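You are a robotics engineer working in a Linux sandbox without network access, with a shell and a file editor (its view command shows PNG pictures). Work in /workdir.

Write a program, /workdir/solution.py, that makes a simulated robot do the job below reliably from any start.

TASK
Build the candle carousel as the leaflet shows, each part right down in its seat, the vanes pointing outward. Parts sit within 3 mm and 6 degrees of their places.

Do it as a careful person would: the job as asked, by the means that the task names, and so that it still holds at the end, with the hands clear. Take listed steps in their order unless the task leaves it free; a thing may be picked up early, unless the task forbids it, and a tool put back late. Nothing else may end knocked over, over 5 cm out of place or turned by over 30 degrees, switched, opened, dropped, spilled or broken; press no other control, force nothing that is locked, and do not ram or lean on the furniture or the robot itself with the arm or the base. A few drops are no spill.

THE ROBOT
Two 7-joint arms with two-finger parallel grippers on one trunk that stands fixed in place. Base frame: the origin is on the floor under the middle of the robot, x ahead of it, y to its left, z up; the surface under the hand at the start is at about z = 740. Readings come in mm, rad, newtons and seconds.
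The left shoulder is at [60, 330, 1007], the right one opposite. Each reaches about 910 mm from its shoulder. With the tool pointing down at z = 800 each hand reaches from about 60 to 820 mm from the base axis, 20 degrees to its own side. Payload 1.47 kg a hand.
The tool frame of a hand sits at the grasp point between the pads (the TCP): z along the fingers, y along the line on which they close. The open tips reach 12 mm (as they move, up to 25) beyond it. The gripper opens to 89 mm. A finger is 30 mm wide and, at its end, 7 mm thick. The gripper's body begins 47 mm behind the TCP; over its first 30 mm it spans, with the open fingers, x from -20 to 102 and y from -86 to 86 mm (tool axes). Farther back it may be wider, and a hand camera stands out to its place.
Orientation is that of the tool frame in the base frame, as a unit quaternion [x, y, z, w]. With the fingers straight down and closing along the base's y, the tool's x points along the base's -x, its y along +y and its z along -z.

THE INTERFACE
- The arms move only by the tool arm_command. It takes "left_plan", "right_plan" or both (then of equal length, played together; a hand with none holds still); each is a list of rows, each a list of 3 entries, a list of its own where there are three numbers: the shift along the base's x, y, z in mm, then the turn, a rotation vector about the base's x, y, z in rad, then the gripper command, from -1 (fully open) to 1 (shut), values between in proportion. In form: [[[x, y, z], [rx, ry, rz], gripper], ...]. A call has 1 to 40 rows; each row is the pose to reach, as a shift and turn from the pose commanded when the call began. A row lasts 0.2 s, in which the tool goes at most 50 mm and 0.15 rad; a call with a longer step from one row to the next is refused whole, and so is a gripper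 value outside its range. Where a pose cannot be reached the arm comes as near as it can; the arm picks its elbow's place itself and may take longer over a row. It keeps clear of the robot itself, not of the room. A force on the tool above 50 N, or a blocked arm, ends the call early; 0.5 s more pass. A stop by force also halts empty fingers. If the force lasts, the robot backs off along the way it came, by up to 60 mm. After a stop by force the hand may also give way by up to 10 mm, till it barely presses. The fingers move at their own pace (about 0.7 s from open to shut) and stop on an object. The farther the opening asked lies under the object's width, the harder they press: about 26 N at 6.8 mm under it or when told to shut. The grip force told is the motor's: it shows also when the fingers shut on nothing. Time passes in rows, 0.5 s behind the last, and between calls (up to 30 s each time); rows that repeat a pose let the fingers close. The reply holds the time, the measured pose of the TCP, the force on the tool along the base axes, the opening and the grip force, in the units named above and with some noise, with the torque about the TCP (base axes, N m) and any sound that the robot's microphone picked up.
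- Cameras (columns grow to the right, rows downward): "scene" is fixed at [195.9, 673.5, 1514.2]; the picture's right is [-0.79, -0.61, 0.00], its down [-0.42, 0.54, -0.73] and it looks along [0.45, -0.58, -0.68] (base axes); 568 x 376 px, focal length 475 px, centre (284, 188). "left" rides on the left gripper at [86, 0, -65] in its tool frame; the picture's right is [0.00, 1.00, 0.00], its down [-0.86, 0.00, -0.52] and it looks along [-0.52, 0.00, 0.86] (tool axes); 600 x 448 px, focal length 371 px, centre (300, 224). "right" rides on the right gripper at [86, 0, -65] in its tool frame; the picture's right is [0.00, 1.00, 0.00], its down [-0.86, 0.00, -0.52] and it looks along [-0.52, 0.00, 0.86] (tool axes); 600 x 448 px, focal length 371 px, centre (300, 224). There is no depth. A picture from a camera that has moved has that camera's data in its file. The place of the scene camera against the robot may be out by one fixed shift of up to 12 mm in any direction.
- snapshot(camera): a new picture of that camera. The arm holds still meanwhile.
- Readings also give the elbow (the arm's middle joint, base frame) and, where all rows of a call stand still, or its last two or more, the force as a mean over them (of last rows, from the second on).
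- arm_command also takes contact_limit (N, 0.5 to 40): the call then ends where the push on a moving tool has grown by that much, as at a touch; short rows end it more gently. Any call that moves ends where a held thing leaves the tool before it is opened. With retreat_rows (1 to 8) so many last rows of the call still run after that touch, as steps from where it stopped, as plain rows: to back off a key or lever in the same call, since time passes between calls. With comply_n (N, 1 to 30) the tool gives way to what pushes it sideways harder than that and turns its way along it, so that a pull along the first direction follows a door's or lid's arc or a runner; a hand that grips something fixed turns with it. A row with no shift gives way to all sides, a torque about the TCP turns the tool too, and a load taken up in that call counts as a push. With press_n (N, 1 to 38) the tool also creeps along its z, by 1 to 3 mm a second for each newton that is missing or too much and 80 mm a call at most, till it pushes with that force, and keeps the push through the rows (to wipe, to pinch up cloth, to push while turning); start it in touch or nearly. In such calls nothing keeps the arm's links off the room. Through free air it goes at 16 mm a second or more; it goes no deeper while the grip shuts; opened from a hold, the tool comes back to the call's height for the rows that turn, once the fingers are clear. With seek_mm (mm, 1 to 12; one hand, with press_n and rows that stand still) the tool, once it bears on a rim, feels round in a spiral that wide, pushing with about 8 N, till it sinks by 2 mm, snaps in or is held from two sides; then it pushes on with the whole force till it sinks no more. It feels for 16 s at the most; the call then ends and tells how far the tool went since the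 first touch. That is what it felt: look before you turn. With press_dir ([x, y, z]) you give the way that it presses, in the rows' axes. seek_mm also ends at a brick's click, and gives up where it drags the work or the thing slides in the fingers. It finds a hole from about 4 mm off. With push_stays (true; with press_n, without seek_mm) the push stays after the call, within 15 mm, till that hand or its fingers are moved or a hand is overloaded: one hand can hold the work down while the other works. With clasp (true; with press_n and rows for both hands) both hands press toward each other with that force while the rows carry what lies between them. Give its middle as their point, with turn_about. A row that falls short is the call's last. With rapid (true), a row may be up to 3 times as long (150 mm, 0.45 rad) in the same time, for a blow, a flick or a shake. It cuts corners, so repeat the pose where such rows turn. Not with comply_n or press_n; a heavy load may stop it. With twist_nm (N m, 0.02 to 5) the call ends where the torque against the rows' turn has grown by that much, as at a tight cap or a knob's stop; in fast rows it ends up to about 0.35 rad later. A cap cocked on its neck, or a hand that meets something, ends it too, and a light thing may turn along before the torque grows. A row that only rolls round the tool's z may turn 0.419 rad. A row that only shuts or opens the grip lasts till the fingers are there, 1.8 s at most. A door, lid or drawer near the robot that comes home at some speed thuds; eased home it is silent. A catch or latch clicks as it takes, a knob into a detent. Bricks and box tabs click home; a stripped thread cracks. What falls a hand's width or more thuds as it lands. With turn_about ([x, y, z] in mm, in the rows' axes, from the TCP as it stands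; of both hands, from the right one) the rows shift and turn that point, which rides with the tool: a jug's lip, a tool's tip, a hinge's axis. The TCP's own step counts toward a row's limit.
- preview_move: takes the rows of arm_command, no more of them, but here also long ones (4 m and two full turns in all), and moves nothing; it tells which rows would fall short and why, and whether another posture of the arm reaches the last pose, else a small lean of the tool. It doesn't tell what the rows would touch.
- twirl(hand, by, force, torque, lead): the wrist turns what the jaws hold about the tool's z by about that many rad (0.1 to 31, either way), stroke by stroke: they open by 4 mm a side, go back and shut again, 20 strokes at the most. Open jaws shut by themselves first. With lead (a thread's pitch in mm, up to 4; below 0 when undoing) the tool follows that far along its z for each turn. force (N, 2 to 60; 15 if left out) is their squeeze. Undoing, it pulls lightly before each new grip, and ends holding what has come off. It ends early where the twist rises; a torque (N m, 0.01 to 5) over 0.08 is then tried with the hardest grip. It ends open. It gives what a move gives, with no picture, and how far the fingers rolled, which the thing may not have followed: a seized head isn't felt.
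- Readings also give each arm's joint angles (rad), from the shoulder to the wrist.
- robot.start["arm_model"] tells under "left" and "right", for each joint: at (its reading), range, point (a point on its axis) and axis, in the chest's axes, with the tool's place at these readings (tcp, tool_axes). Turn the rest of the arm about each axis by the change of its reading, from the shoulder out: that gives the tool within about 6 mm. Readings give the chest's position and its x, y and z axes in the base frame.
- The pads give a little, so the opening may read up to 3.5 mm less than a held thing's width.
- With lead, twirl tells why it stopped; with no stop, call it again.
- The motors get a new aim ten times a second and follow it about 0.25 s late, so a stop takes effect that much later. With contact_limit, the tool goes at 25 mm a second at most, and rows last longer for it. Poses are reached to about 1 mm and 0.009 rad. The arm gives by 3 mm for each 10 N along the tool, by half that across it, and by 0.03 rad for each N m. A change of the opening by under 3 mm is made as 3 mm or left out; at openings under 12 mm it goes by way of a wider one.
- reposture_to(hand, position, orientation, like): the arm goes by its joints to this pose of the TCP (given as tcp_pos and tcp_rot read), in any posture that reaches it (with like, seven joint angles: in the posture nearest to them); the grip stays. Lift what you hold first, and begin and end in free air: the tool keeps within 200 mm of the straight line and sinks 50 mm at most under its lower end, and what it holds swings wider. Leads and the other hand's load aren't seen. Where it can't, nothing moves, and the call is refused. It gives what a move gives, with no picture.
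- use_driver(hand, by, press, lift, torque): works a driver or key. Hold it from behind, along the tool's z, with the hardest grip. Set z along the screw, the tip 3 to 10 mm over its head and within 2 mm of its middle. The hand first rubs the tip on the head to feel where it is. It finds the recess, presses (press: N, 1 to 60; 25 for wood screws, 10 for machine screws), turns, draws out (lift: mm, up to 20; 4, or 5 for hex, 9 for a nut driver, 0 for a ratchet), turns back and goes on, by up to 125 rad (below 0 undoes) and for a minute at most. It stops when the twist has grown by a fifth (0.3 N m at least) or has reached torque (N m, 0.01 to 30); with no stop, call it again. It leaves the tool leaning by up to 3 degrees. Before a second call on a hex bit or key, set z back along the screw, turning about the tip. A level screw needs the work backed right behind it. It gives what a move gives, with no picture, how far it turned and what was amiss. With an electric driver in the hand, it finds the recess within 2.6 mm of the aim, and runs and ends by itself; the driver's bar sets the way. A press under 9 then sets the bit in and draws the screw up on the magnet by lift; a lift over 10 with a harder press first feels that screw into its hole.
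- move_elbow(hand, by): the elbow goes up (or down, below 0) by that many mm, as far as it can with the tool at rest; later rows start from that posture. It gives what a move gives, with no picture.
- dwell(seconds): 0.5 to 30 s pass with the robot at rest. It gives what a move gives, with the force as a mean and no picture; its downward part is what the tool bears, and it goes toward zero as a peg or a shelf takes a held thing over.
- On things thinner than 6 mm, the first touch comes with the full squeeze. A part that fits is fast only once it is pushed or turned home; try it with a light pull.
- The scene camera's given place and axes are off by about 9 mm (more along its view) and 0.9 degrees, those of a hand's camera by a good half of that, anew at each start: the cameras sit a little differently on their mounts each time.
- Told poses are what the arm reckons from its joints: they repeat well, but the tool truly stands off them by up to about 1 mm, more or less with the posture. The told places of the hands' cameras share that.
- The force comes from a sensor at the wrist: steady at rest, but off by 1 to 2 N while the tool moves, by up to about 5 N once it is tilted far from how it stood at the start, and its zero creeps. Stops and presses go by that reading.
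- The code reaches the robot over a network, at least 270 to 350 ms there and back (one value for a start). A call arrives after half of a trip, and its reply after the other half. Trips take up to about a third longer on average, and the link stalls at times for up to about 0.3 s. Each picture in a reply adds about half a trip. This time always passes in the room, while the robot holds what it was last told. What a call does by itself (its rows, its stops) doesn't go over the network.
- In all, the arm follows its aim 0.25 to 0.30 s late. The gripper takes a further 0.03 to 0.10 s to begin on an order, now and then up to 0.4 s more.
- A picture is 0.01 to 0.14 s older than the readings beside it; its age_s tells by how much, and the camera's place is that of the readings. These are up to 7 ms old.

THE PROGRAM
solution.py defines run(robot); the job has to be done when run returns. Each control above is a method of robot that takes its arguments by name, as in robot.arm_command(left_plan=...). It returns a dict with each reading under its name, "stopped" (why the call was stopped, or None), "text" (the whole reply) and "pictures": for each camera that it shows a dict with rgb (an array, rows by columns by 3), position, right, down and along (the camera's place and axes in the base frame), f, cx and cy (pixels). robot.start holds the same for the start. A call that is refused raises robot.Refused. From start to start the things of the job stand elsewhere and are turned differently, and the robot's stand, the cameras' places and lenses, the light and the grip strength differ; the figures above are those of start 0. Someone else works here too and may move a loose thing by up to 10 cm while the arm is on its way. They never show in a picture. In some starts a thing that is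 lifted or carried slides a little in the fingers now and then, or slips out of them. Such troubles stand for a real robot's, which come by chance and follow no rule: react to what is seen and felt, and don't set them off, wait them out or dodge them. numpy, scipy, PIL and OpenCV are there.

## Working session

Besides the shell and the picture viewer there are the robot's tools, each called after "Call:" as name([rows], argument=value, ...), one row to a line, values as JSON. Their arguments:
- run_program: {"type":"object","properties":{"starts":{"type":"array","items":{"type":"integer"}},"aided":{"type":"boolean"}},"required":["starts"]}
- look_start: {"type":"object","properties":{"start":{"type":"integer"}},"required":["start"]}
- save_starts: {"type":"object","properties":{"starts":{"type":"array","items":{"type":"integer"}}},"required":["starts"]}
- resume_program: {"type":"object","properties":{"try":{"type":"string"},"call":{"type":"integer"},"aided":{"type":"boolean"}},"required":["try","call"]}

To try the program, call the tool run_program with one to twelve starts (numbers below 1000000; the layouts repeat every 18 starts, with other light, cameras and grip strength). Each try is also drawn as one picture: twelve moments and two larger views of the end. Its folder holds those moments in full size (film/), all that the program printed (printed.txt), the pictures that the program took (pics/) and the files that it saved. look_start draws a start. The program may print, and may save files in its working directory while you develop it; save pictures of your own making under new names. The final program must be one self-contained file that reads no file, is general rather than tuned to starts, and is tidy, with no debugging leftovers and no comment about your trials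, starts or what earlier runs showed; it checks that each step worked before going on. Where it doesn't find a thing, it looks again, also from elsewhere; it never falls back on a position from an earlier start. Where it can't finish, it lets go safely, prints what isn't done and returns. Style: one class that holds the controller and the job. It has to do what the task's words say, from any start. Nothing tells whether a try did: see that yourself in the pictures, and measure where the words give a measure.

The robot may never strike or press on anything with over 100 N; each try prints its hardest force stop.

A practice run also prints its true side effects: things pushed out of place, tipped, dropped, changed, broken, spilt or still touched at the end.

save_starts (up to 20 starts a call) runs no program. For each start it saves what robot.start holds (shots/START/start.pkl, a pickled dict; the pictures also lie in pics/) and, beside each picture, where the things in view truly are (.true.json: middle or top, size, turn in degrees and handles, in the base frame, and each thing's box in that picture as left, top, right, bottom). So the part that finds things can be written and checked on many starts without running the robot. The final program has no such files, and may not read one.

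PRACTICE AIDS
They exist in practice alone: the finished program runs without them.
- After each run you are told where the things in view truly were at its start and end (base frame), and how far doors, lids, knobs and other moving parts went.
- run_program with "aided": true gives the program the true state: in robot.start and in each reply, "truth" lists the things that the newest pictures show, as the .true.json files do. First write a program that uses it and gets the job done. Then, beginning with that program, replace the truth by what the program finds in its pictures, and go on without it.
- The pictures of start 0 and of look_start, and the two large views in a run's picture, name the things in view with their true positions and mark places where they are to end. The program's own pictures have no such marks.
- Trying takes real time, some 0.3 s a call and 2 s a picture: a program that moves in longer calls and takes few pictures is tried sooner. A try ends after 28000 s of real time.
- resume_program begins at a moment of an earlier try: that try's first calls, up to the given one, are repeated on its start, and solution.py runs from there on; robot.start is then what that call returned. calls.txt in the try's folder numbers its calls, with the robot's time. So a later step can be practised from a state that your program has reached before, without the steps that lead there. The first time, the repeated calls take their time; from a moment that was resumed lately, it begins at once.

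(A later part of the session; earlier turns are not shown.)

```bash
cd /workdir; kill 3653; cat src/c_vision.py src/d_search.py
```

```text
# ---------------------------------------------------------------- pictures

FOCAL, CENTRE = 370.6, np.array([299.5, 223.5])
MOUNT = shift(86.3, 0, -64.5) @ turn("y", -31.13) @ turn("z", 90)
TABLE_GREY = 140.0
# Colour clusters: middle and spread of log lightness, log red/green and log green/blue, with the table as grey.
TINTS = {
    "table": [(4.95, 0.0, 0.0, 0.17, 0.025, 0.03), (4.35, 0.0, 0.0, 0.3, 0.04, 0.045)],
    "white": [(5.4, 0.01, 0.01, 0.11, 0.025, 0.03)],
    "paper": [(5.2, 0.04, 0.085, 0.12, 0.025, 0.03), (4.92, 0.06, 0.13, 0.14, 0.025, 0.035)],
    "brown": [(3.71, 0.45, 0.31, 0.35, 0.08, 0.09), (4.48, 0.37, 0.26, 0.15, 0.04, 0.05), (4.62, 0.3, 0.2, 0.16, 0.05, 0.04)],
    "wood": [(4.45, 0.35, 0.49, 0.22, 0.05, 0.06), (4.76, 0.27, 0.42, 0.13, 0.04, 0.05),
             (5.04, 0.18, 0.36, 0.11, 0.035, 0.045), (5.23, 0.11, 0.28, 0.11, 0.035, 0.05)],
    "brass": [(3.72, 0.55, 1.1, 0.25, 0.13, 0.26), (4.25, 0.39, 1.03, 0.25, 0.08, 0.24),
              (4.73, 0.26, 0.87, 0.14, 0.05, 0.1), (5.1, 0.12, 0.64, 0.16, 0.06, 0.12)],
    "red": [(3.75, 1.5, 0.13, 0.3, 0.22, 0.07), (4.42, 1.07, 0.04, 0.16, 0.12, 0.06), (4.72, 0.72, 0.03, 0.2, 0.17, 0.05)],
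    "green": [(3.85, -0.68, 0.6, 0.25, 0.14, 0.12)],
    "dark": [(2.9, 0.2, 0.04, 0.3, 0.3, 0.08)],
}
TINT_NAMES = np.array([name for name, clusters in TINTS.items() for _ in clusters])
TINT_FORMS = np.vstack(list(TINTS.values())).astype(np.float32)


def tints(rgb):
    """For each pixel, the chance that it belongs to each colour cluster."""
    log = np.log(np.maximum(rgb, 0) + 12)
    score = -np.log(TINT_FORMS[:, 3:]).sum(1)
    for k, value in enumerate((log.mean(-1), log[..., 0] - log[..., 1], log[..., 1] - log[..., 2])):
        score = score - 4 * np.log1p(((value[..., None] - TINT_FORMS[:, k]) / TINT_FORMS[:, k + 3]) ** 2 / 7)
    chance = np.exp(score - score.max(-1, keepdims=True))
    return chance / chance.sum(-1, keepdims=True)


def project(points):
    return points[..., :2] / np.maximum(points[..., 2:], 1.0) * FOCAL + CENTRE


def in_picture(pixels, border=5):
    return (abs(pixels - CENTRE) < CENTRE - border).all(-1)


def in_camera(item, view):
    return inv(located(view.hand.camera, view)) @ located(item, view)


def contour(flat, points, step):
    """Evenly spaced points on the convex outline that the points have in a projection, and its outward normals."""
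    first = cv2.convexHull(flat.astype(np.float32), returnPoints=False)[:, 0]
    second = np.roll(first, -1)
    sides = flat[second] - flat[first]
    lengths = norm(sides, axis=1) + 1e-9
    ends = np.cumsum(lengths)
    count = int(np.clip(ends[-1] / step, 8, 300))
    along = (np.arange(count) + 0.5) * ends[-1] / count
    k = np.searchsorted(ends, along)
    rest = ((ends[k] - along) / lengths[k])[:, None]
    return points[first[k]] * rest + points[second[k]] * (1 - rest), sides[k, ::-1] * (1, -1) / lengths[k, None]


def first_hits(view, things, pixels):
    """Depth and colour of the nearest piece that each pixel looks at, and the id of the thing it belongs to."""
    depth, colour, owner = np.full(len(pixels), np.inf), np.full(len(pixels), "", "U8"), np.zeros(len(pixels), int)
    rays = np.c_[(pixels - CENTRE) / FOCAL, np.ones(len(pixels))]
    for item in things:
        pose = in_camera(item, view)
        eye = inv(pose)[:3, 3]
        for part in item.pieces:
            corners = project(apply(pose, part.points))
            near = np.flatnonzero(((pixels >= corners.min(0)) & (pixels <= corners.max(0))).all(1))
            if len(near):
                slope = rays[near] @ pose[:3, :3] @ part.planes[:, :3].T + 1e-12
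                reach = -(part.planes[:, :3] @ eye + part.planes[:, 3]) / slope
                enter, leave = np.where(slope < 0, reach, 0).max(1), np.where(slope > 0, reach, np.inf).min(1)
                front = enter - 1.5 * (part.colour == "dark")
                hit = (enter < leave) & (front < depth[near])
                depth[near[hit]], colour[near[hit]], owner[near[hit]] = front[hit], part.colour, id(item)
    return depth, colour, owner


def outline(view, item, others):
    """The points of a thing's outlines that should show against another colour."""
    pose, rows = in_camera(item, view), [np.zeros((0, 6))]
    for k, part in enumerate(item.pieces):
        corners = apply(pose, part.points)
        if part.traced and corners[:, 2].min() > 5:
            points, normals = contour(project(corners), part.points, 3)
            rows.append(np.c_[points, normals, np.full(len(points), k)])
    rows = np.vstack(rows)
    rows = rows[in_picture(project(apply(pose, rows[:, :3])))]
    seen, normals, index = apply(pose, rows[:, :3]), rows[:, 3:5], rows[:, 5].astype(int)
    own = np.array([part.colour for part in item.pieces])[index]
    things = [item] + [other for other in others + [view.fingers] if other is not item]
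    both = np.vstack([project(seen) - 2.5 * normals, project(seen) + 2.5 * normals])
    (_, depth), (inner, outer), (owner, _) = (np.split(values, 2) for values in first_hits(view, things, both))
    keep = (owner == id(item)) & (inner == own) & (outer != own) & (outer != "black") & (depth > seen[:, 2] - 4)
    return SimpleNamespace(view=view, item=item, points=rows[keep, :3], normals=normals[keep], index=index[keep],
                           colour=own[keep], beyond=outer[keep])


def find_edges(trace, width):
    """Seeks each outline point's edge across the outline, within so many pixels."""
    seen = apply(in_camera(trace.item, trace.view), trace.points)
    trace.slack = np.clip(0.65 * FOCAL / np.median(seen[:, 2]), 1.3, 3) if trace.item.kind != "fingers" else 1.3
    pixels, width = project(seen), max(width, round(trace.slack + 0.7))
    offsets = np.arange(-width - 3, width + 3.1, 0.5)
    spots = (pixels[:, None] + offsets[:, None] * trace.normals[:, None]).astype(np.float32)
    strips = cv2.remap(trace.view.image, spots, None, cv2.INTER_LINEAR, borderMode=cv2.BORDER_REPLICATE)
    mirroring = trace.item.kind == "spindle"
    own = np.isin(TINT_NAMES, ["dark"] + ["brown", "wood"] * mirroring + [part.colour for part in trace.item.pieces])
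    match = (tints(strips) * (own & (trace.beyond[:, None] != TINT_NAMES))[:, None]).sum(-1)
    if mirroring:
        unlike = np.clip(norm(strips - strips[:, -3:].mean(1, keepdims=True), axis=-1) / 30 - 0.3, 0, 1)
        match = np.where(trace.beyond[:, None] == "", np.maximum(match, unlike), match)
    lightness = 2.0 * (trace.colour == "white") - np.isin(trace.colour, ("dark", "black"))
    match = np.where(lightness[:, None], lightness[:, None] * np.log(strips.sum(-1) + 30), match)
    change = norm(strips[:, 4:-8] - strips[:, 8:-4], axis=-1)
    fall = match[:, 2:-10] - match[:, 10:-2]
    merit = np.clip(fall, 0, 0.6) * np.sqrt(change) * np.exp(-0.3 * (offsets[6:-6] / width) ** 2)
    row, best = np.arange(len(pixels)), merit.argmax(1)
    window = strips[row[:, None], best[:, None] + np.arange(1, 12)]
    across = window[:, :2].mean(1) - window[:, -2:].mean(1)
    slope = np.maximum(-np.diff(np.einsum("ijk,ik->ij", window, across)), 0) ** 2
    offset = offsets[best + 6] + slope @ (np.arange(10) / 2 - 2.25) / (slope.sum(1) + 1e-9)
    trace.edges = pixels + offset[:, None] * trace.normals
    trace.found = (fall[row, best] > 0.25) & (change[row, best] > 6)


def misses(trace):
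    """How far each outline point lies from its edge, and how that changes with the point's place before the camera."""
    seen = apply(in_camera(trace.item, trace.view), trace.points)
    slope = np.c_[trace.normals, -(trace.normals * seen[:, :2]).sum(1) / seen[:, 2]] * FOCAL / seen[:, 2:]
    return ((project(seen) - trace.edges) * trace.normals).sum(1), slope, seen


def freedom(item, shifts, degrees, pivot=None):
    """How far a thing may be off its pose, along and about the axes of a pivot frame (else its parent's, at its origin)."""
    pivot = shift(*item.pose[:3, 3]) if pivot is None else pivot
    spread = np.r_[np.broadcast_to(shifts, 3), np.radians(np.broadcast_to(degrees, 3))]
    return SimpleNamespace(item=item, spread=spread, pivot=pivot, rest=inv(pivot) @ item.pose)


def fit(views, freedoms, traced, others, widths=(8, 4, 2)):
    """Moves the free things till the outlines of the traced ones lie on the edges in the pictures."""
    steps, prior = np.zeros((len(freedoms), 6)), np.concatenate([free.spread + 1e-6 for free in freedoms]) ** -2.0
    for width in widths:
        traces = [outline(view, view.fingers if item == "fingers" else item, others) for view in views for item in traced]
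        traces = [trace for trace in traces if len(trace.points)]
        for trace in traces:
            find_edges(trace, width)
        for scale in (width / 2, width / 3, width / 4, width / 4):
            normal, pull = np.diag(prior), -prior * steps.ravel()
            for trace in traces:
                miss, slope, seen = misses(trace)
                jac = np.zeros((len(miss), len(freedoms), 6))
                camera = trace.view.hand.camera
                for k, free in enumerate(freedoms):
                    sign = any(free.item is link for link in lineage(trace.item)) - (free.item is camera)
                    if sign:
                        axes = in_camera(free.item, trace.view) @ inv(free.rest)
                        lever = np.cross(seen - axes[:3, 3], slope)
                        jac[:, k] = sign * np.c_[slope @ axes[:3, :3], lever @ axes[:3, :3]]
                jac = jac.reshape(len(miss), -1)
                weight = trace.found / (1 + (miss / max(scale, trace.slack / 2.6)) ** 2) / max(scale, 1.5) ** 2
                # Blur and glare may swell or shrink a whole outline a little, which tells nothing about the pose.
                swell = weight / np.sqrt(weight.sum() + 0.5 ** -2)
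                normal += jac.T @ (jac * weight[:, None]) - np.outer(swell @ jac, swell @ jac)
                pull -= jac.T @ (miss * weight) - (swell @ jac) * (swell @ miss)
            steps += np.linalg.solve(normal, pull).reshape(-1, 6)
            for free, step in zip(freedoms, steps):
                free.item.pose = free.pivot @ screw(step) @ free.rest
    return traces


def align_tip(view, item, pivot):
    """Swings a held rod about the pivot's y till its tip lies where it shows against a plain ground."""
    end, root = project(apply(in_camera(item, view), np.array([(0, 0, 0), (0, 0, 30)])))
    along, steps = (end - root) / norm(end - root), np.arange(-26, 26, 0.5)
    spots = end + steps[:, None, None] * along + np.outer((-1.5, 0, 1.5, -12, 12), along[::-1] * (1, -1))
    strips = cv2.remap(view.image, spots.astype(np.float32), None, cv2.INTER_LINEAR, borderMode=cv2.BORDER_REPLICATE)
    unlike = norm(strips[:, :3, None] - strips[:, None, 3:], axis=-1).min(2).mean(1)
    near = np.cumsum(np.minimum(unlike, 24) - 12).argmax()
    fall = np.maximum(-np.gradient(unlike), 0) ** 2 * (abs(steps - steps[near] + 1) < 3)
    if abs(steps[near]) < 18:
        poses = [pivot @ turn("y", angle) @ inv(pivot) @ item.pose for angle in np.arange(-6, 6, 0.05)]
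        reach = (project(apply(inv(view.hand.camera.pose) @ np.array(poses), item.pieces[0].points)) - end) @ along
        item.pose = poses[abs(reach.max(1) - fall @ steps / (fall.sum() + 1e-9)).argmin()]


def support(traces, item):
    """The share of a thing's visible outline that lies on edges (small pieces count more), and its length in points."""
    hits = total = count = 0
    for trace in traces:
        if trace.item is item:
            weight = np.bincount(trace.index)[trace.index] ** -0.5
            hits += weight @ (trace.found & (abs(misses(trace)[0]) < trace.slack))
            total, count = total + weight.sum(), count + len(weight)
    return hits / max(total, 1e-9), count


# ---------------------------------------------------------------- finding things

CELL, CORNER, GRID = 2.0, np.array([220.0, -760.0]), (400, 760)
FIXTURES = {"leaflet": 1, "vane rack": 2, "candle rack": 1, "pillar rack": 1, "tree rack": 1}
PARTS = {"turntable": 1, "tree": 3, "pillar": 2, "beam": 1, "spindle": 1, "candle": 4, "hub": 1, "vane": 6}

def vane_rest(height, pitch, roll):
    return shift(z=height) @ turn("y", pitch) @ turn("x", roll), 360


# The ways in which a thing may rest: its pose over the table, and the turn after which it looks the same.
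RESTS = {
    "leaflet": [(turn("z", -45), 90)], "base": [(shift(), 180)], "vane rack": [(shift(), 180)], "candle rack": [(shift(), 180)],
    "pillar rack": [(shift(), 180)], "tree rack": [(shift(), 180)], "turntable": [(shift(), 120)],
    "tree": [(shift(), 1)], "pillar": [(shift(z=17), 1)], "beam": [(shift(), 180)], "spindle": [(shift(z=4), 1)],
    "candle": [(shift(z=4), 1)], "hub": [(shift(), 60)],
    "vane": [vane_rest(22.6, 4, 0), vane_rest(11.7, 7.7, -38.9), vane_rest(12.3, 9.5, -30)],
}
FALLEN = {
    "tree": [(shift(z=15.5) @ turn("y", 100.6), 360), (shift(z=11.35) @ turn("y", 90), 360)],
    "pillar": [(shift(z=9) @ turn("y", 90), 180), (shift(), 1)], "spindle": [(shift(z=2.7) @ turn("y", 87.7), 360)],
    "candle": [(shift(z=6.75) @ turn("y", 90), 360), (shift(), 1)],
    "vane": [vane_rest(8.8, 0, -60.8), vane_rest(5.5, -6.9, -81.9), vane_rest(5.7, -8.3, 90), vane_rest(11.3, 0, 131.2),
             vane_rest(16, 5.6, 147), vane_rest(12.3, 0, 166.6)],
}


def middle(kind):
    points = np.vstack([part.points for part in SHAPES[kind]])
    return (points.min(0) + points.max(0)) / 2


def centre(item):
    return apply(located(item), middle(item.kind)[None])[0]


def depth_in(item, points):
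    """How deep each point lies in a thing; below zero outside it."""
    local = apply(inv(located(item)), points)
    return np.max([-(local @ part.planes[:, :3].T + part.planes[:, 3]).max(1) for part in item.pieces], 0)


def probes(kind, rest):
    """Points that show a resting thing's main colour, and points beside it or in its holes that don't."""
    item, inside, outside = thing(kind, rest), [], []
    for part in item.pieces:
        points = apply(rest, part.points)
        size = np.ptp(points, axis=0)
        if part.colour == item.pieces[0].colour and part.traced:
            rim, normals = contour(points[:, :2], points, max(size[:2].max() / 8, 5))
            if size[2] > 2 * size[:2].max():
                rim[:, 2] = points[:, 2].min() + size[2] * np.linspace(0.2, 0.9, len(rim))
            margin = np.c_[normals, np.zeros(len(rim))] * max(size[:2].max() / 40, 2.5)
            inside.append(rim - margin)
            outside.append(rim + 1.8 * margin)
        elif part.flat and part.colour != "white":
            outside.append(np.tile(points.mean(0), (2, 1)))
    return np.vstack(inside), np.vstack(outside)


def colour_map(views, colour, height):
    """Over the table's grid: how well the pictures agree that there is this colour at this height."""
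    total = np.zeros(GRID[::-1] + (2,), np.float32)
    lens = np.array([[FOCAL, 0, CENTRE[0]], [0, FOCAL, CENTRE[1]], [0, 0, 1]])
    for view in views:
        if colour not in view.layers:
            free = np.ones(view.image.shape[:2], np.float32)
            for part in view.fingers.pieces:
                corners = project(apply(in_camera(view.fingers, view), part.points))
                cv2.fillConvexPoly(free, cv2.convexHull(corners.astype(np.int32)), 0)
            chances = tints(view.image)
            view.layers = {name: (255 * np.dstack([chances[..., TINT_NAMES == name].sum(-1) * free, free])).astype(np.uint8)
                           for name in set(TINT_NAMES)}
        pose = inv(located(view.hand.camera, view)) @ shift(*CORNER, height) @ np.diag([CELL, CELL, 1, 1])
        total += cv2.warpPerspective(view.layers[colour], lens @ pose[:3, [0, 1, 3]], GRID,
                                     flags=cv2.INTER_LINEAR | cv2.WARP_INVERSE_MAP)
    return (total[..., 0] / np.maximum(total[..., 1], 128)).T.copy()


def table_top(views):
    """The low and the high corner of the rectangle that the table's grey fills."""
    grey, corners = colour_map(views, "table", TABLE) + colour_map(views, "white", TABLE), []
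    for profile in (np.percentile(grey, 60, axis=1), np.percentile(grey, 70, axis=0)):
        total = np.cumsum(profile - 0.35)
        end = np.argmax(total - np.minimum.accumulate(total))
        corners.append((total[:end + 1].argmin(), end))
    return CORNER + CELL * np.transpose(corners)


def on_table(table, points, margin=0):
    return ((points[..., :2] > table[0] + margin) & (points[..., :2] < table[1] - margin)).all(-1)


def guesses(views, kind, rest, period, maps, table):
    """The poses in this rest at which the colours fit best, each with its score."""
    colour = SHAPES[kind][0].colour
    rest = shift(*-apply(rest, middle(kind)[None])[0, :2], TABLE) @ rest
    inside, outside = probes(kind, rest)
    points = np.vstack([inside, outside])
    weights = np.r_[np.full(len(inside), 1 / len(inside)), np.full(len(outside), -1 / len(outside))]
    levels = (np.round(np.r_[points[:, 2], np.median(inside[:, 2])] / 5) * 5).astype(int)
    for level in set(levels):
        if (colour, level) not in maps:
            maps[colour, level] = colour_map(views, colour, level)
    reach = norm(points[:, :2], axis=1).max()
    stride = 1 + int(reach / 70)
    cells = np.argwhere(cv2.blur(maps[colour, levels[-1]], (int(reach / 4) + 1,) * 2)[::stride, ::stride] > 0.15) * stride
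    cells = cells[on_table(table, CORNER + CELL * cells, -10)]
    yaws = np.arange(0, period, np.clip(250 / reach, 3, 10))
    scores, index = np.zeros((len(yaws), len(cells)), np.float32), cells @ (GRID[1], 1)
    for score, yaw in zip(scores, yaws):
        offsets = np.round(apply(turn("z", yaw), points)[:, :2] / CELL).astype(int) @ (GRID[1], 1)
        for offset, level, weight in zip(offsets, levels, weights):
            score += weight * maps[colour, level].take(index + offset, mode="clip")
    best, found = scores.max(0), []
    while len(cells) and best.max() > 0.2 and len(found) < 30:
        k = best.argmax()
        found.append((best[k], shift(*CORNER + CELL * cells[k]) @ turn("z", yaws[scores[:, k].argmax()]) @ rest))
        best[norm(cells - cells[k], axis=1) * CELL < max(12, reach / 2)] = 0
    return found


def overlaps(item, others):
    """Whether a thing would share its room with one of the others; parts may stand in racks."""
    points = item.pieces[0].points
    heart = (points.min(0) + points.max(0)) / 2
    core = apply(located(item), np.vstack([heart + share * (points - heart) for share in (0.1, 0.3, 0.5, 0.7)]))
    return any((depth_in(other, core) > -1).mean() > 0.3 or other.kind == item.kind and other.parent is None
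               and norm((centre(other) - centre(item)) * (1, 1, 0.3)) < 13 for other in others)


def best_views(views, item):
    """The views that show most of a thing's outline."""
    showing = [view for view in views if in_picture(project(apply(in_camera(item, view), item.pieces[0].points))).any()]
    return sorted(showing, key=lambda view: -len(outline(view, item, []).points))[:4]


def discover(views, wanted, known, table, fallen=False):
    """Finds up to the wanted number of each kind in the pictures, besides the known things."""
    maps, checked, found = {}, [], []
    for kind, count in wanted.items():
        rests = RESTS[kind] + FALLEN.get(kind, []) * fallen
        options = [guess for rest, period in rests for guess in guesses(views, kind, rest, period, maps, table)]
        options = [(score, thing(kind, pose)) for score, pose in sorted(options, key=lambda guess: -guess[0])]
        for score, item in [option for option in options if not overlaps(option[1], known)][:count + 4 + 2 * len(rests)]:
            lean = {"vane": 1, "spindle": 1.5, "pillar": 0.4}.get(kind, 0.05)
            traces = fit(best_views(views, item), [freedom(item, (5, 5, 0.05), (lean, lean, 8))], [item], known, (6, 3, 2))
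            share, length = support(traces, item)
            item.info = (round(float(score), 2), round(share, 2), length)
            if share > (0.45 if fallen else 0.4) and length > 15:
                checked.append((2 * share + score, item))
    for _, item in sorted(checked, key=lambda pair: -pair[0]):
        if sum(other.kind == item.kind for other in found) < wanted[item.kind] and not overlaps(item, known + found):
            found.append(item)
    return found
```

```bash
cd /workdir; cat src/e_plan.py
```

```text
# ---------------------------------------------------------------- reach and room

def read_arm(model, chest):
    """An arm's joint axes in the base frame."""
    return SimpleNamespace(
        at=np.array(model["at"]), limits=np.array(model["range"]).T, points=apply(chest, np.array(model["point"])),
        axes=np.array(model["axis"]) @ chest[:3, :3].T / norm(model["axis"], axis=1)[:, None],
        tool=chest @ frame(Rotation.from_matrix(np.transpose(model["tool_axes"])).as_matrix(), model["tcp"]))


def forward(arm, angles):
    """Tool poses, joint axes and joint points for rows of joint angles."""
    pose, axes, points = np.eye(4)[None].repeat(len(angles), 0), [], []
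    for axis, point, angle in zip(arm.axes, arm.points, (angles - arm.at).T):
        axes.append(pose[:, :3, :3] @ axis)
        points.append(pose[:, :3, :3] @ point + pose[:, :3, 3])
        rotation = Rotation.from_rotvec(angle[:, None] * axis).as_matrix()
        pose = pose @ frame(rotation, point - rotation @ point)
    return pose @ arm.tool, np.stack(axes, 1), np.stack(points, 1)


def inverse(arm, side, poses, seeds=None):
    """Joint angles that reach the poses with the elbow up (or near the seeds), and whether they do."""
    if seeds is None:
        out = (poses @ shift(z=-250))[:, :2, 3] - arm.points[0, :2]
        bearing = -side * np.arctan2(out[:, 1], out[:, 0])
        seeds = np.tile([0, 0.3, 0, 1.6, 0, 1.2, 0], (len(poses), 1))
        seeds[:, 0] = bearing
        seeds[:, 1] = (norm(out, axis=1) - 420) / 350
        seeds[:, 3] = 2.0 - seeds[:, 1]
        reached, axes, _ = forward(arm, seeds)
        relative = Rotation.from_matrix(np.swapaxes(reached[:, :3, :3], 1, 2) @ poses[:, :3, :3]).as_quat(canonical=True)
        seeds[:, 6] = 2 * np.arctan2(relative[:, 2], relative[:, 3]) * np.sign(axes[0, 6] @ reached[0, :3, 2])
    low, high = arm.limits[0] + 0.2, arm.limits[1] - 0.2
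    low[3] = 0.62
    angles = np.clip(seeds, low, high)
    for _ in range(25):
        reached, axes, points = forward(arm, angles)
        error = gap(reached, poses) / [300, 300, 300, 1, 1, 1]
        if abs(error).max() < 2e-4:
            break
        jac = np.concatenate([np.cross(axes, reached[:, None, :3, 3] - points) / 300, axes], 2)
        free = np.ones_like(angles)
        for _ in range(2):
            j = jac * free[..., None]
            step = (j @ np.linalg.solve(np.swapaxes(j, 1, 2) @ j + 0.002 * np.eye(6), error[..., None]))[..., 0]
            free = ~((angles >= high) & (step > 0) | (angles <= low) & (step < 0)) * free
        angles = np.clip(angles + step * 0.4 / np.maximum(0.4, abs(step).max(1, keepdims=True)), low, high)
    return angles, norm(error, axis=1) < 0.003


def awkwardness(angles):
    """A cost for a stretched or swivelled elbow, and for a wrist that is straight or near its end."""
    return (9 * np.maximum(0.95 - angles[..., 3], 0) + 5 * np.maximum(abs(angles[..., 6]) - 2.55, 0)
            + 7 * np.maximum(0.35 - abs(angles[..., 5]), 0) + 1.5 * abs(angles[..., 2]) + 0.3 * abs(angles[..., 4]))


@cache
def cloud(kind):
    """Points on the surface of a kind of thing."""
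    spacing, found = {"leaflet": 12, "base": 4}.get(kind, 3), []
    for part in SHAPES[kind]:
        for a, b, c in [] if part.flat else part.points[ConvexHull(part.points).simplices]:
            steps = np.linspace(0, 1, int(max(norm(b - a), norm(c - a), norm(c - b)) / spacing * 1.5) + 2)
            u, v = (grid.reshape(-1, 1) for grid in np.meshgrid(steps, steps))
            found.append(a + u * (b - a) + u * v * (c - b))
    points = np.vstack(found)
    cells = np.round(points / spacing).astype(int)
    outermost = np.argsort(-norm(points - points.mean(0), axis=1))
    return points[outermost[np.unique(cells[outermost], axis=0, return_index=True)[1]]]


def clouds(things):
    return np.vstack([np.zeros((0, 3))] + [apply(located(item), cloud(item.kind)) for item in things])


def hand_boxes(opening, narrowest):
    """The gripper as boxes in the tool frame, mirrored in y: low corner, high corner and the margin to keep."""
    end, half = tip(opening), opening / 2
    return np.array([
        (-15.7, narrowest / 2, end - 38, 15.7, half + 7, tip(narrowest), 0.5),
        (-7.5, half, end - 38, 7.5, half + 14, end - 10, 1.5), (-15, half, -47, 15, half + 20, end - 30, 3),
        (-15, half, -47, 15, half + 28, end - 38, 3), (-15, half, -77, 15, half + 46, end - 55, 3),
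        (-21, 0, -77, 21, 51, -47, 5), (-30, 0, -105, 30, 51, -77, 6), (-42, 0, -250, 42, 51, -105, 6),
        (-62, 0, -125, -30, 22, -76, 6), (72, 0, -105, 114, 14, -56, 8), (35, 0, -128, 80, 10, -88, 8)])


def room(poses, boxes, points, floor=-np.inf):
    """For each pose, how far the boxes stay from the points and over the floor, beyond their margins (25 at most)."""
    low, high, margin = boxes[:, :3], boxes[:, 3:6], boxes[:, 6]
    corners = np.array([block((a[0], b[0]), (-b[1], b[1]), (a[2], b[2])) for a, b in zip(low, high)])
    heights = (corners @ poses[:, None, 2, :3, None])[..., 0].min(-1) + poses[:, None, 2, 3]
    result = np.minimum((heights - margin).min(1) - floor, 25)
    points = points[points[:, 2] > heights.min() - 35]
    for k in np.flatnonzero(result > -1):
        local = apply(inv(poses[k]), points[points[:, 2] > heights[k].min() - 35])
        local[:, 1] = abs(local[:, 1])
        local = local[((local > low.min(0) - 35) & (local < high.max(0) + 35)).all(1), None]
        if len(local):
            apart = np.maximum(low - local, local - high)
            result[k] = min(result[k], (norm(np.maximum(apart, 0), axis=2) + np.minimum(apart.max(2), 0) - margin).min())
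    return result


@cache
def part_boxes(kind):
    bounds = [(part.points.min(0), part.points.max(0), abs(part.points[:, 1]).max()) for part in SHAPES[kind] if not part.flat]
    return np.array([(low[0], 0, low[2], high[0], half, high[2], 2) for low, high, half in bounds])


def distance(points, start, end):
    """How near the nearest point comes to a straight stretch."""
    share = np.clip((points - start) @ (end - start) / norm(end - start) ** 2, 0, 1)[:, None]
    return norm(points - start - share * (end - start), axis=1).min(initial=np.inf)


def link_room(arm, angles, points):
    """For each posture, how far the forearm and the wrist stay from the points."""
    poses, _, joints = forward(arm, angles)
    result = np.full(len(angles), 25.0)
    for k, (elbow, wrist, knuckle) in enumerate(zip(joints[:, 3], joints[:, 5], (poses @ shift(z=-247))[:, :3, 3])):
        near = points[points[:, 2] > min(elbow[2], wrist[2], knuckle[2]) - 95]
        result[k] = min(25, distance(near, elbow, wrist) - 68, distance(near, wrist, knuckle) - 68)
    return result


def spaced(poses, length, angle):
    """Indices into a dense path such that each step is at most that long and turns at most that far."""
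    steps = gap(poses[:-1], poses[1:])
    along = np.r_[0, np.cumsum(np.maximum(norm(steps[:, :3], axis=1) / length, norm(steps[:, 3:], axis=1) / angle))]
    return np.searchsorted(along, np.linspace(0, along[-1], int(along[-1]) + 2)[1:] - 1e-9)


# ---------------------------------------------------------------- grasps and seats

def gripping(width, play, places, spins, *stretches):
    """How a kind of part is gripped: its width there, the fingers' play before they shut, where along its x and how low
    they may reach, and the turns about its z after which it fits alike. If it lies, it is held somewhere along one of
    the stretches (from, to, width), of which only the first leaves its foot free."""
    return SimpleNamespace(width=width, play=play, places=places, spins=spins, stretches=stretches)


ROUND = tuple(range(0, 360, 15))
RODS = ("tree", "pillar", "spindle", "candle")
GRIPS = {
    "turntable": gripping(18, 12, [(0, 13)], ROUND),
    "tree": gripping(22.6, 8, [(0, 13.5)], ROUND, (14, 23, 22.6)),
    "pillar": gripping(18, 10, [(0, 106)], ROUND, (85, 132, 18), (14, 85, 18)),
    "beam": gripping(24, 8, [(0, 2.5), (30, 2.5), (-30, 2.5)], (0, 180)),
    "spindle": gripping(15.8, 10, [(0, 126.5)], ROUND, (127, 141, 15.8), (50, 105, 5.6)),
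    "candle": gripping(13.5, 10, [(0, 38)], ROUND, (28, 60, 13.5), (2, 28, 13.5)),
    "hub": gripping(54.6, 10, [(0, 2.5)], ROUND),
    "vane": gripping(10, 5, [(16.5, 2), (12, 2), (12, 4)], (0,), (6, 30, 15), (45, 72, 37)),
}
# The leaflet's steps: the kind of part, what it sits on, how high over its seat it meets a rim, and its seats.
STEPS = [
    ("turntable", "base", (8,), [shift(z=24.2)]),
    ("tree", "turntable", (9,), [shift(*at, 1) for at in TREE_HOLES]),
    ("pillar", "base", (13,), [shift(*at, 9) for at in PILLAR_HOLES]),
    ("beam", "base", (13,), [shift(z=142)]),
    ("spindle", "beam", (123, 23.2), [shift(z=-109)]),
    ("candle", "base", (15.5,), [shift(*at, 24.5) for at in CUPS]),
    ("hub", "spindle", (23,), [shift(z=141)]),
    ("vane", "hub", (11.2,), [shift(*VANE_HOLES[k], 16.5) @ turn("z", 60 * k) for k in (0, 3, 1, 4, 2, 5)]),
]
# How far the seated parts that carry others may be off, in mm and degrees.
PLAY = {"turntable": ((0.25, 0.25, 0), (0, 0, 4)), "beam": ((0.3, 0.3, 0), (0, 0, 0.2)), "hub": ((0.4, 0.4, 0.1), (1.5, 1.5, 5))}
# Where a part is tried round a hole, in mm: first along the camera's line of sight, where pictures tell least.
FEELING = [(0, 0), (1, 0), (-1, 0), (0, 1), (0, -1), (2, 0.5), (-2, -0.5), (-1.6, 1.3), (1.6, -1.3), (3.2, 0), (-3.2, 0),
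           (0.5, 2.1), (-0.5, -2.1)]
# Where a hand stops to look the table over, as x, y, yaw and pitch on its own side.
STATIONS = [
    [(600, 130, 10, 0), (600, 400, 40, 0), (640, 420, 180, 31), (430, 420, 180, 31), (450, 150, 170, 31), (640, 150, 170, 31)],
    [(400, 280, 180, 20), (540, 540, 190, 31), (690, 290, 180, 40), (550, 280, 180, 31), (600, 20, 150, 35)]]
HOVER, LIFT, RETREAT = 80, 50, 70
TALLEST = TABLE + 205
DEAR = 10  # A plan that costs more is worth looking beyond.
SQUEEZE, RISKY = 2.5, 20  # How far the gripper's margins may be cut into, and what that costs.


def grasp(cost, pose, width, play, spins, fit_for_seat=True):
    """A tool pose in a part's frame. The spins are turns about the part's z that give grasps as good."""
    return SimpleNamespace(cost=cost, pose=pose, width=width, play=play, spins=spins, fit_for_seat=fit_for_seat)


@cache
def square_grasps(kind):
    """Grasps from a part's top with the pads flat on it, cheapest first. A pitch above zero raises the camera."""
    grip, found = GRIPS[kind], []
    flips = (0, 180) if kind == "vane" else (0,)
    forms = [(flip / 70, flip, pitch, np.clip(pitch / 3, -9, 9) * (grip.spins == ROUND))
             for flip, pitch in product(flips, (0, 8, -8, 16, -16, 25, -25, 35, 45, 55))]
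    if grip.spins == ROUND:
        forms += [(9, spin, pitch, 9 * np.sign(pitch)) for spin in (0, 5, 10) for pitch in (12, -12, 16, -16, 20, -20, 30, 40, 50)]
    for (k, (x, low)), (cost, spin, pitch, aside) in product(enumerate(grip.places), forms):
        lift = (15.7 - abs(aside)) * abs(np.sin(np.radians(pitch)))
        pose = shift(x, 0, low + lift) @ turn("z", spin) @ DOWN @ turn("y", pitch) @ shift(aside, 0, -tip(grip.width))
        if room(pose[None], hand_boxes(grip.width + 3, grip.width + 3), cloud(kind))[0] > -0.3:
            cost += abs(pitch) / 12 + 0.3 * (pitch < 0) + 0.8 * k + 6 * (kind == "candle" and pitch > 35)
            found.append(grasp(cost, pose, grip.width, grip.play, grip.spins))
    return sorted(found, key=lambda option: option.cost)


def straddling_grasps(item, stretch):
    """Grasps across a lying part that stop just short of the table. A vane is so held by its stem's or blade's edges."""
    (start, end, width), vane, found = stretch, item.kind == "vane", []
    main, axis, points = stretch == GRIPS[item.kind].stretches[0], item.pose[:3, 0 if vane else 2], clouds([item])
    across = np.cross((0, 0, 1), axis) / norm(axis[:2])
    zone = apply(item.pose @ shift(z=5.75 * vane), np.zeros((1, 3))) + np.outer(np.arange(start, end), axis)
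    floor, boxes = points[:, 2].min(), hand_boxes(width + 8, width)
    places = (8, 12, 16) if vane else range(-12, len(zone) + 15, 2) if main else (12, len(zone) - 20)
    leans, pitches = ((0, 15, -15, 28, -28), ()) if vane else ((0,), (-8, 55))
    for lean, flip, pitch in product(leans, (0, 180), (0, 15, -15, 25, -25, 35, -35, 45) + pitches):
        options = []
        for place in places:
            pose = frame(np.c_[axis, across, np.cross(axis, across)], zone[0] + place * axis) @ turn("x", lean) @ turn("z", flip)
            pose = pose @ DOWN @ turn("y", pitch) @ shift(z=-tip(width) - 20)
            pose = pose @ shift(z=min((room(pose[None], boxes[:1], zone[:0], floor + 0.8)[0]) / -pose[2, 2], 26))
            local, held = apply(inv(pose), zone), inv(item.pose) @ pose
            contact = np.sum((abs(local[:, 0]) < 14) & (local[:, 2] < tip(width) - 1.5))
            askew = vane and not main and abs((turn("x", -30) @ held)[2, 1]) > 0.3
            snag = max(-0.3 - room(pose[None], hand_boxes(width + 3, width + 3), points, floor)[0], 0)
            if contact >= 5 and not askew and snag <= 2 * overturned(item):
                lowest = apply(held, block((-15.7, 15.7), [0], [tip(width)]))[:, 2].min()
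                fit_for_seat = main and not vane and lowest > start - 3.5
                cost = abs(pitch) / 25 + abs(lean) / 12 + max(14 - contact, 0) / 4 + 2 * (not main) + snag
                options.append(grasp(cost + (not vane) * (1 - fit_for_seat - place / 100), held, width, 8, (0,), fit_for_seat))
        found += sorted(options, key=lambda option: option.cost)[:3 if vane and main else 2]
    return found


def grasps(item):
    """All grasps that come at a loose part from above."""
    stretches = GRIPS[item.kind].stretches if item.pose[2, 2] < 0.9 else ()
    found = [option for stretch in stretches for option in straddling_grasps(item, stretch)]
    return square_grasps(item.kind) * bool(item.pose[2, 2] > 0.6) + sorted(found, key=lambda option: option.cost)


def overturned(item):
    return item.kind == "vane" and item.pose[2, 2] < 0.6


def hover_height(seat):
    return seat.rims[0] + (20 if seat.kind == "spindle" else 40)


def upright(pose):
    """The pose turned to stand upright, with its heading kept."""
    return shift(*pose[:3, 3]) @ turn("z", np.degrees(np.arctan2(pose[1, 0], pose[0, 0])))
```

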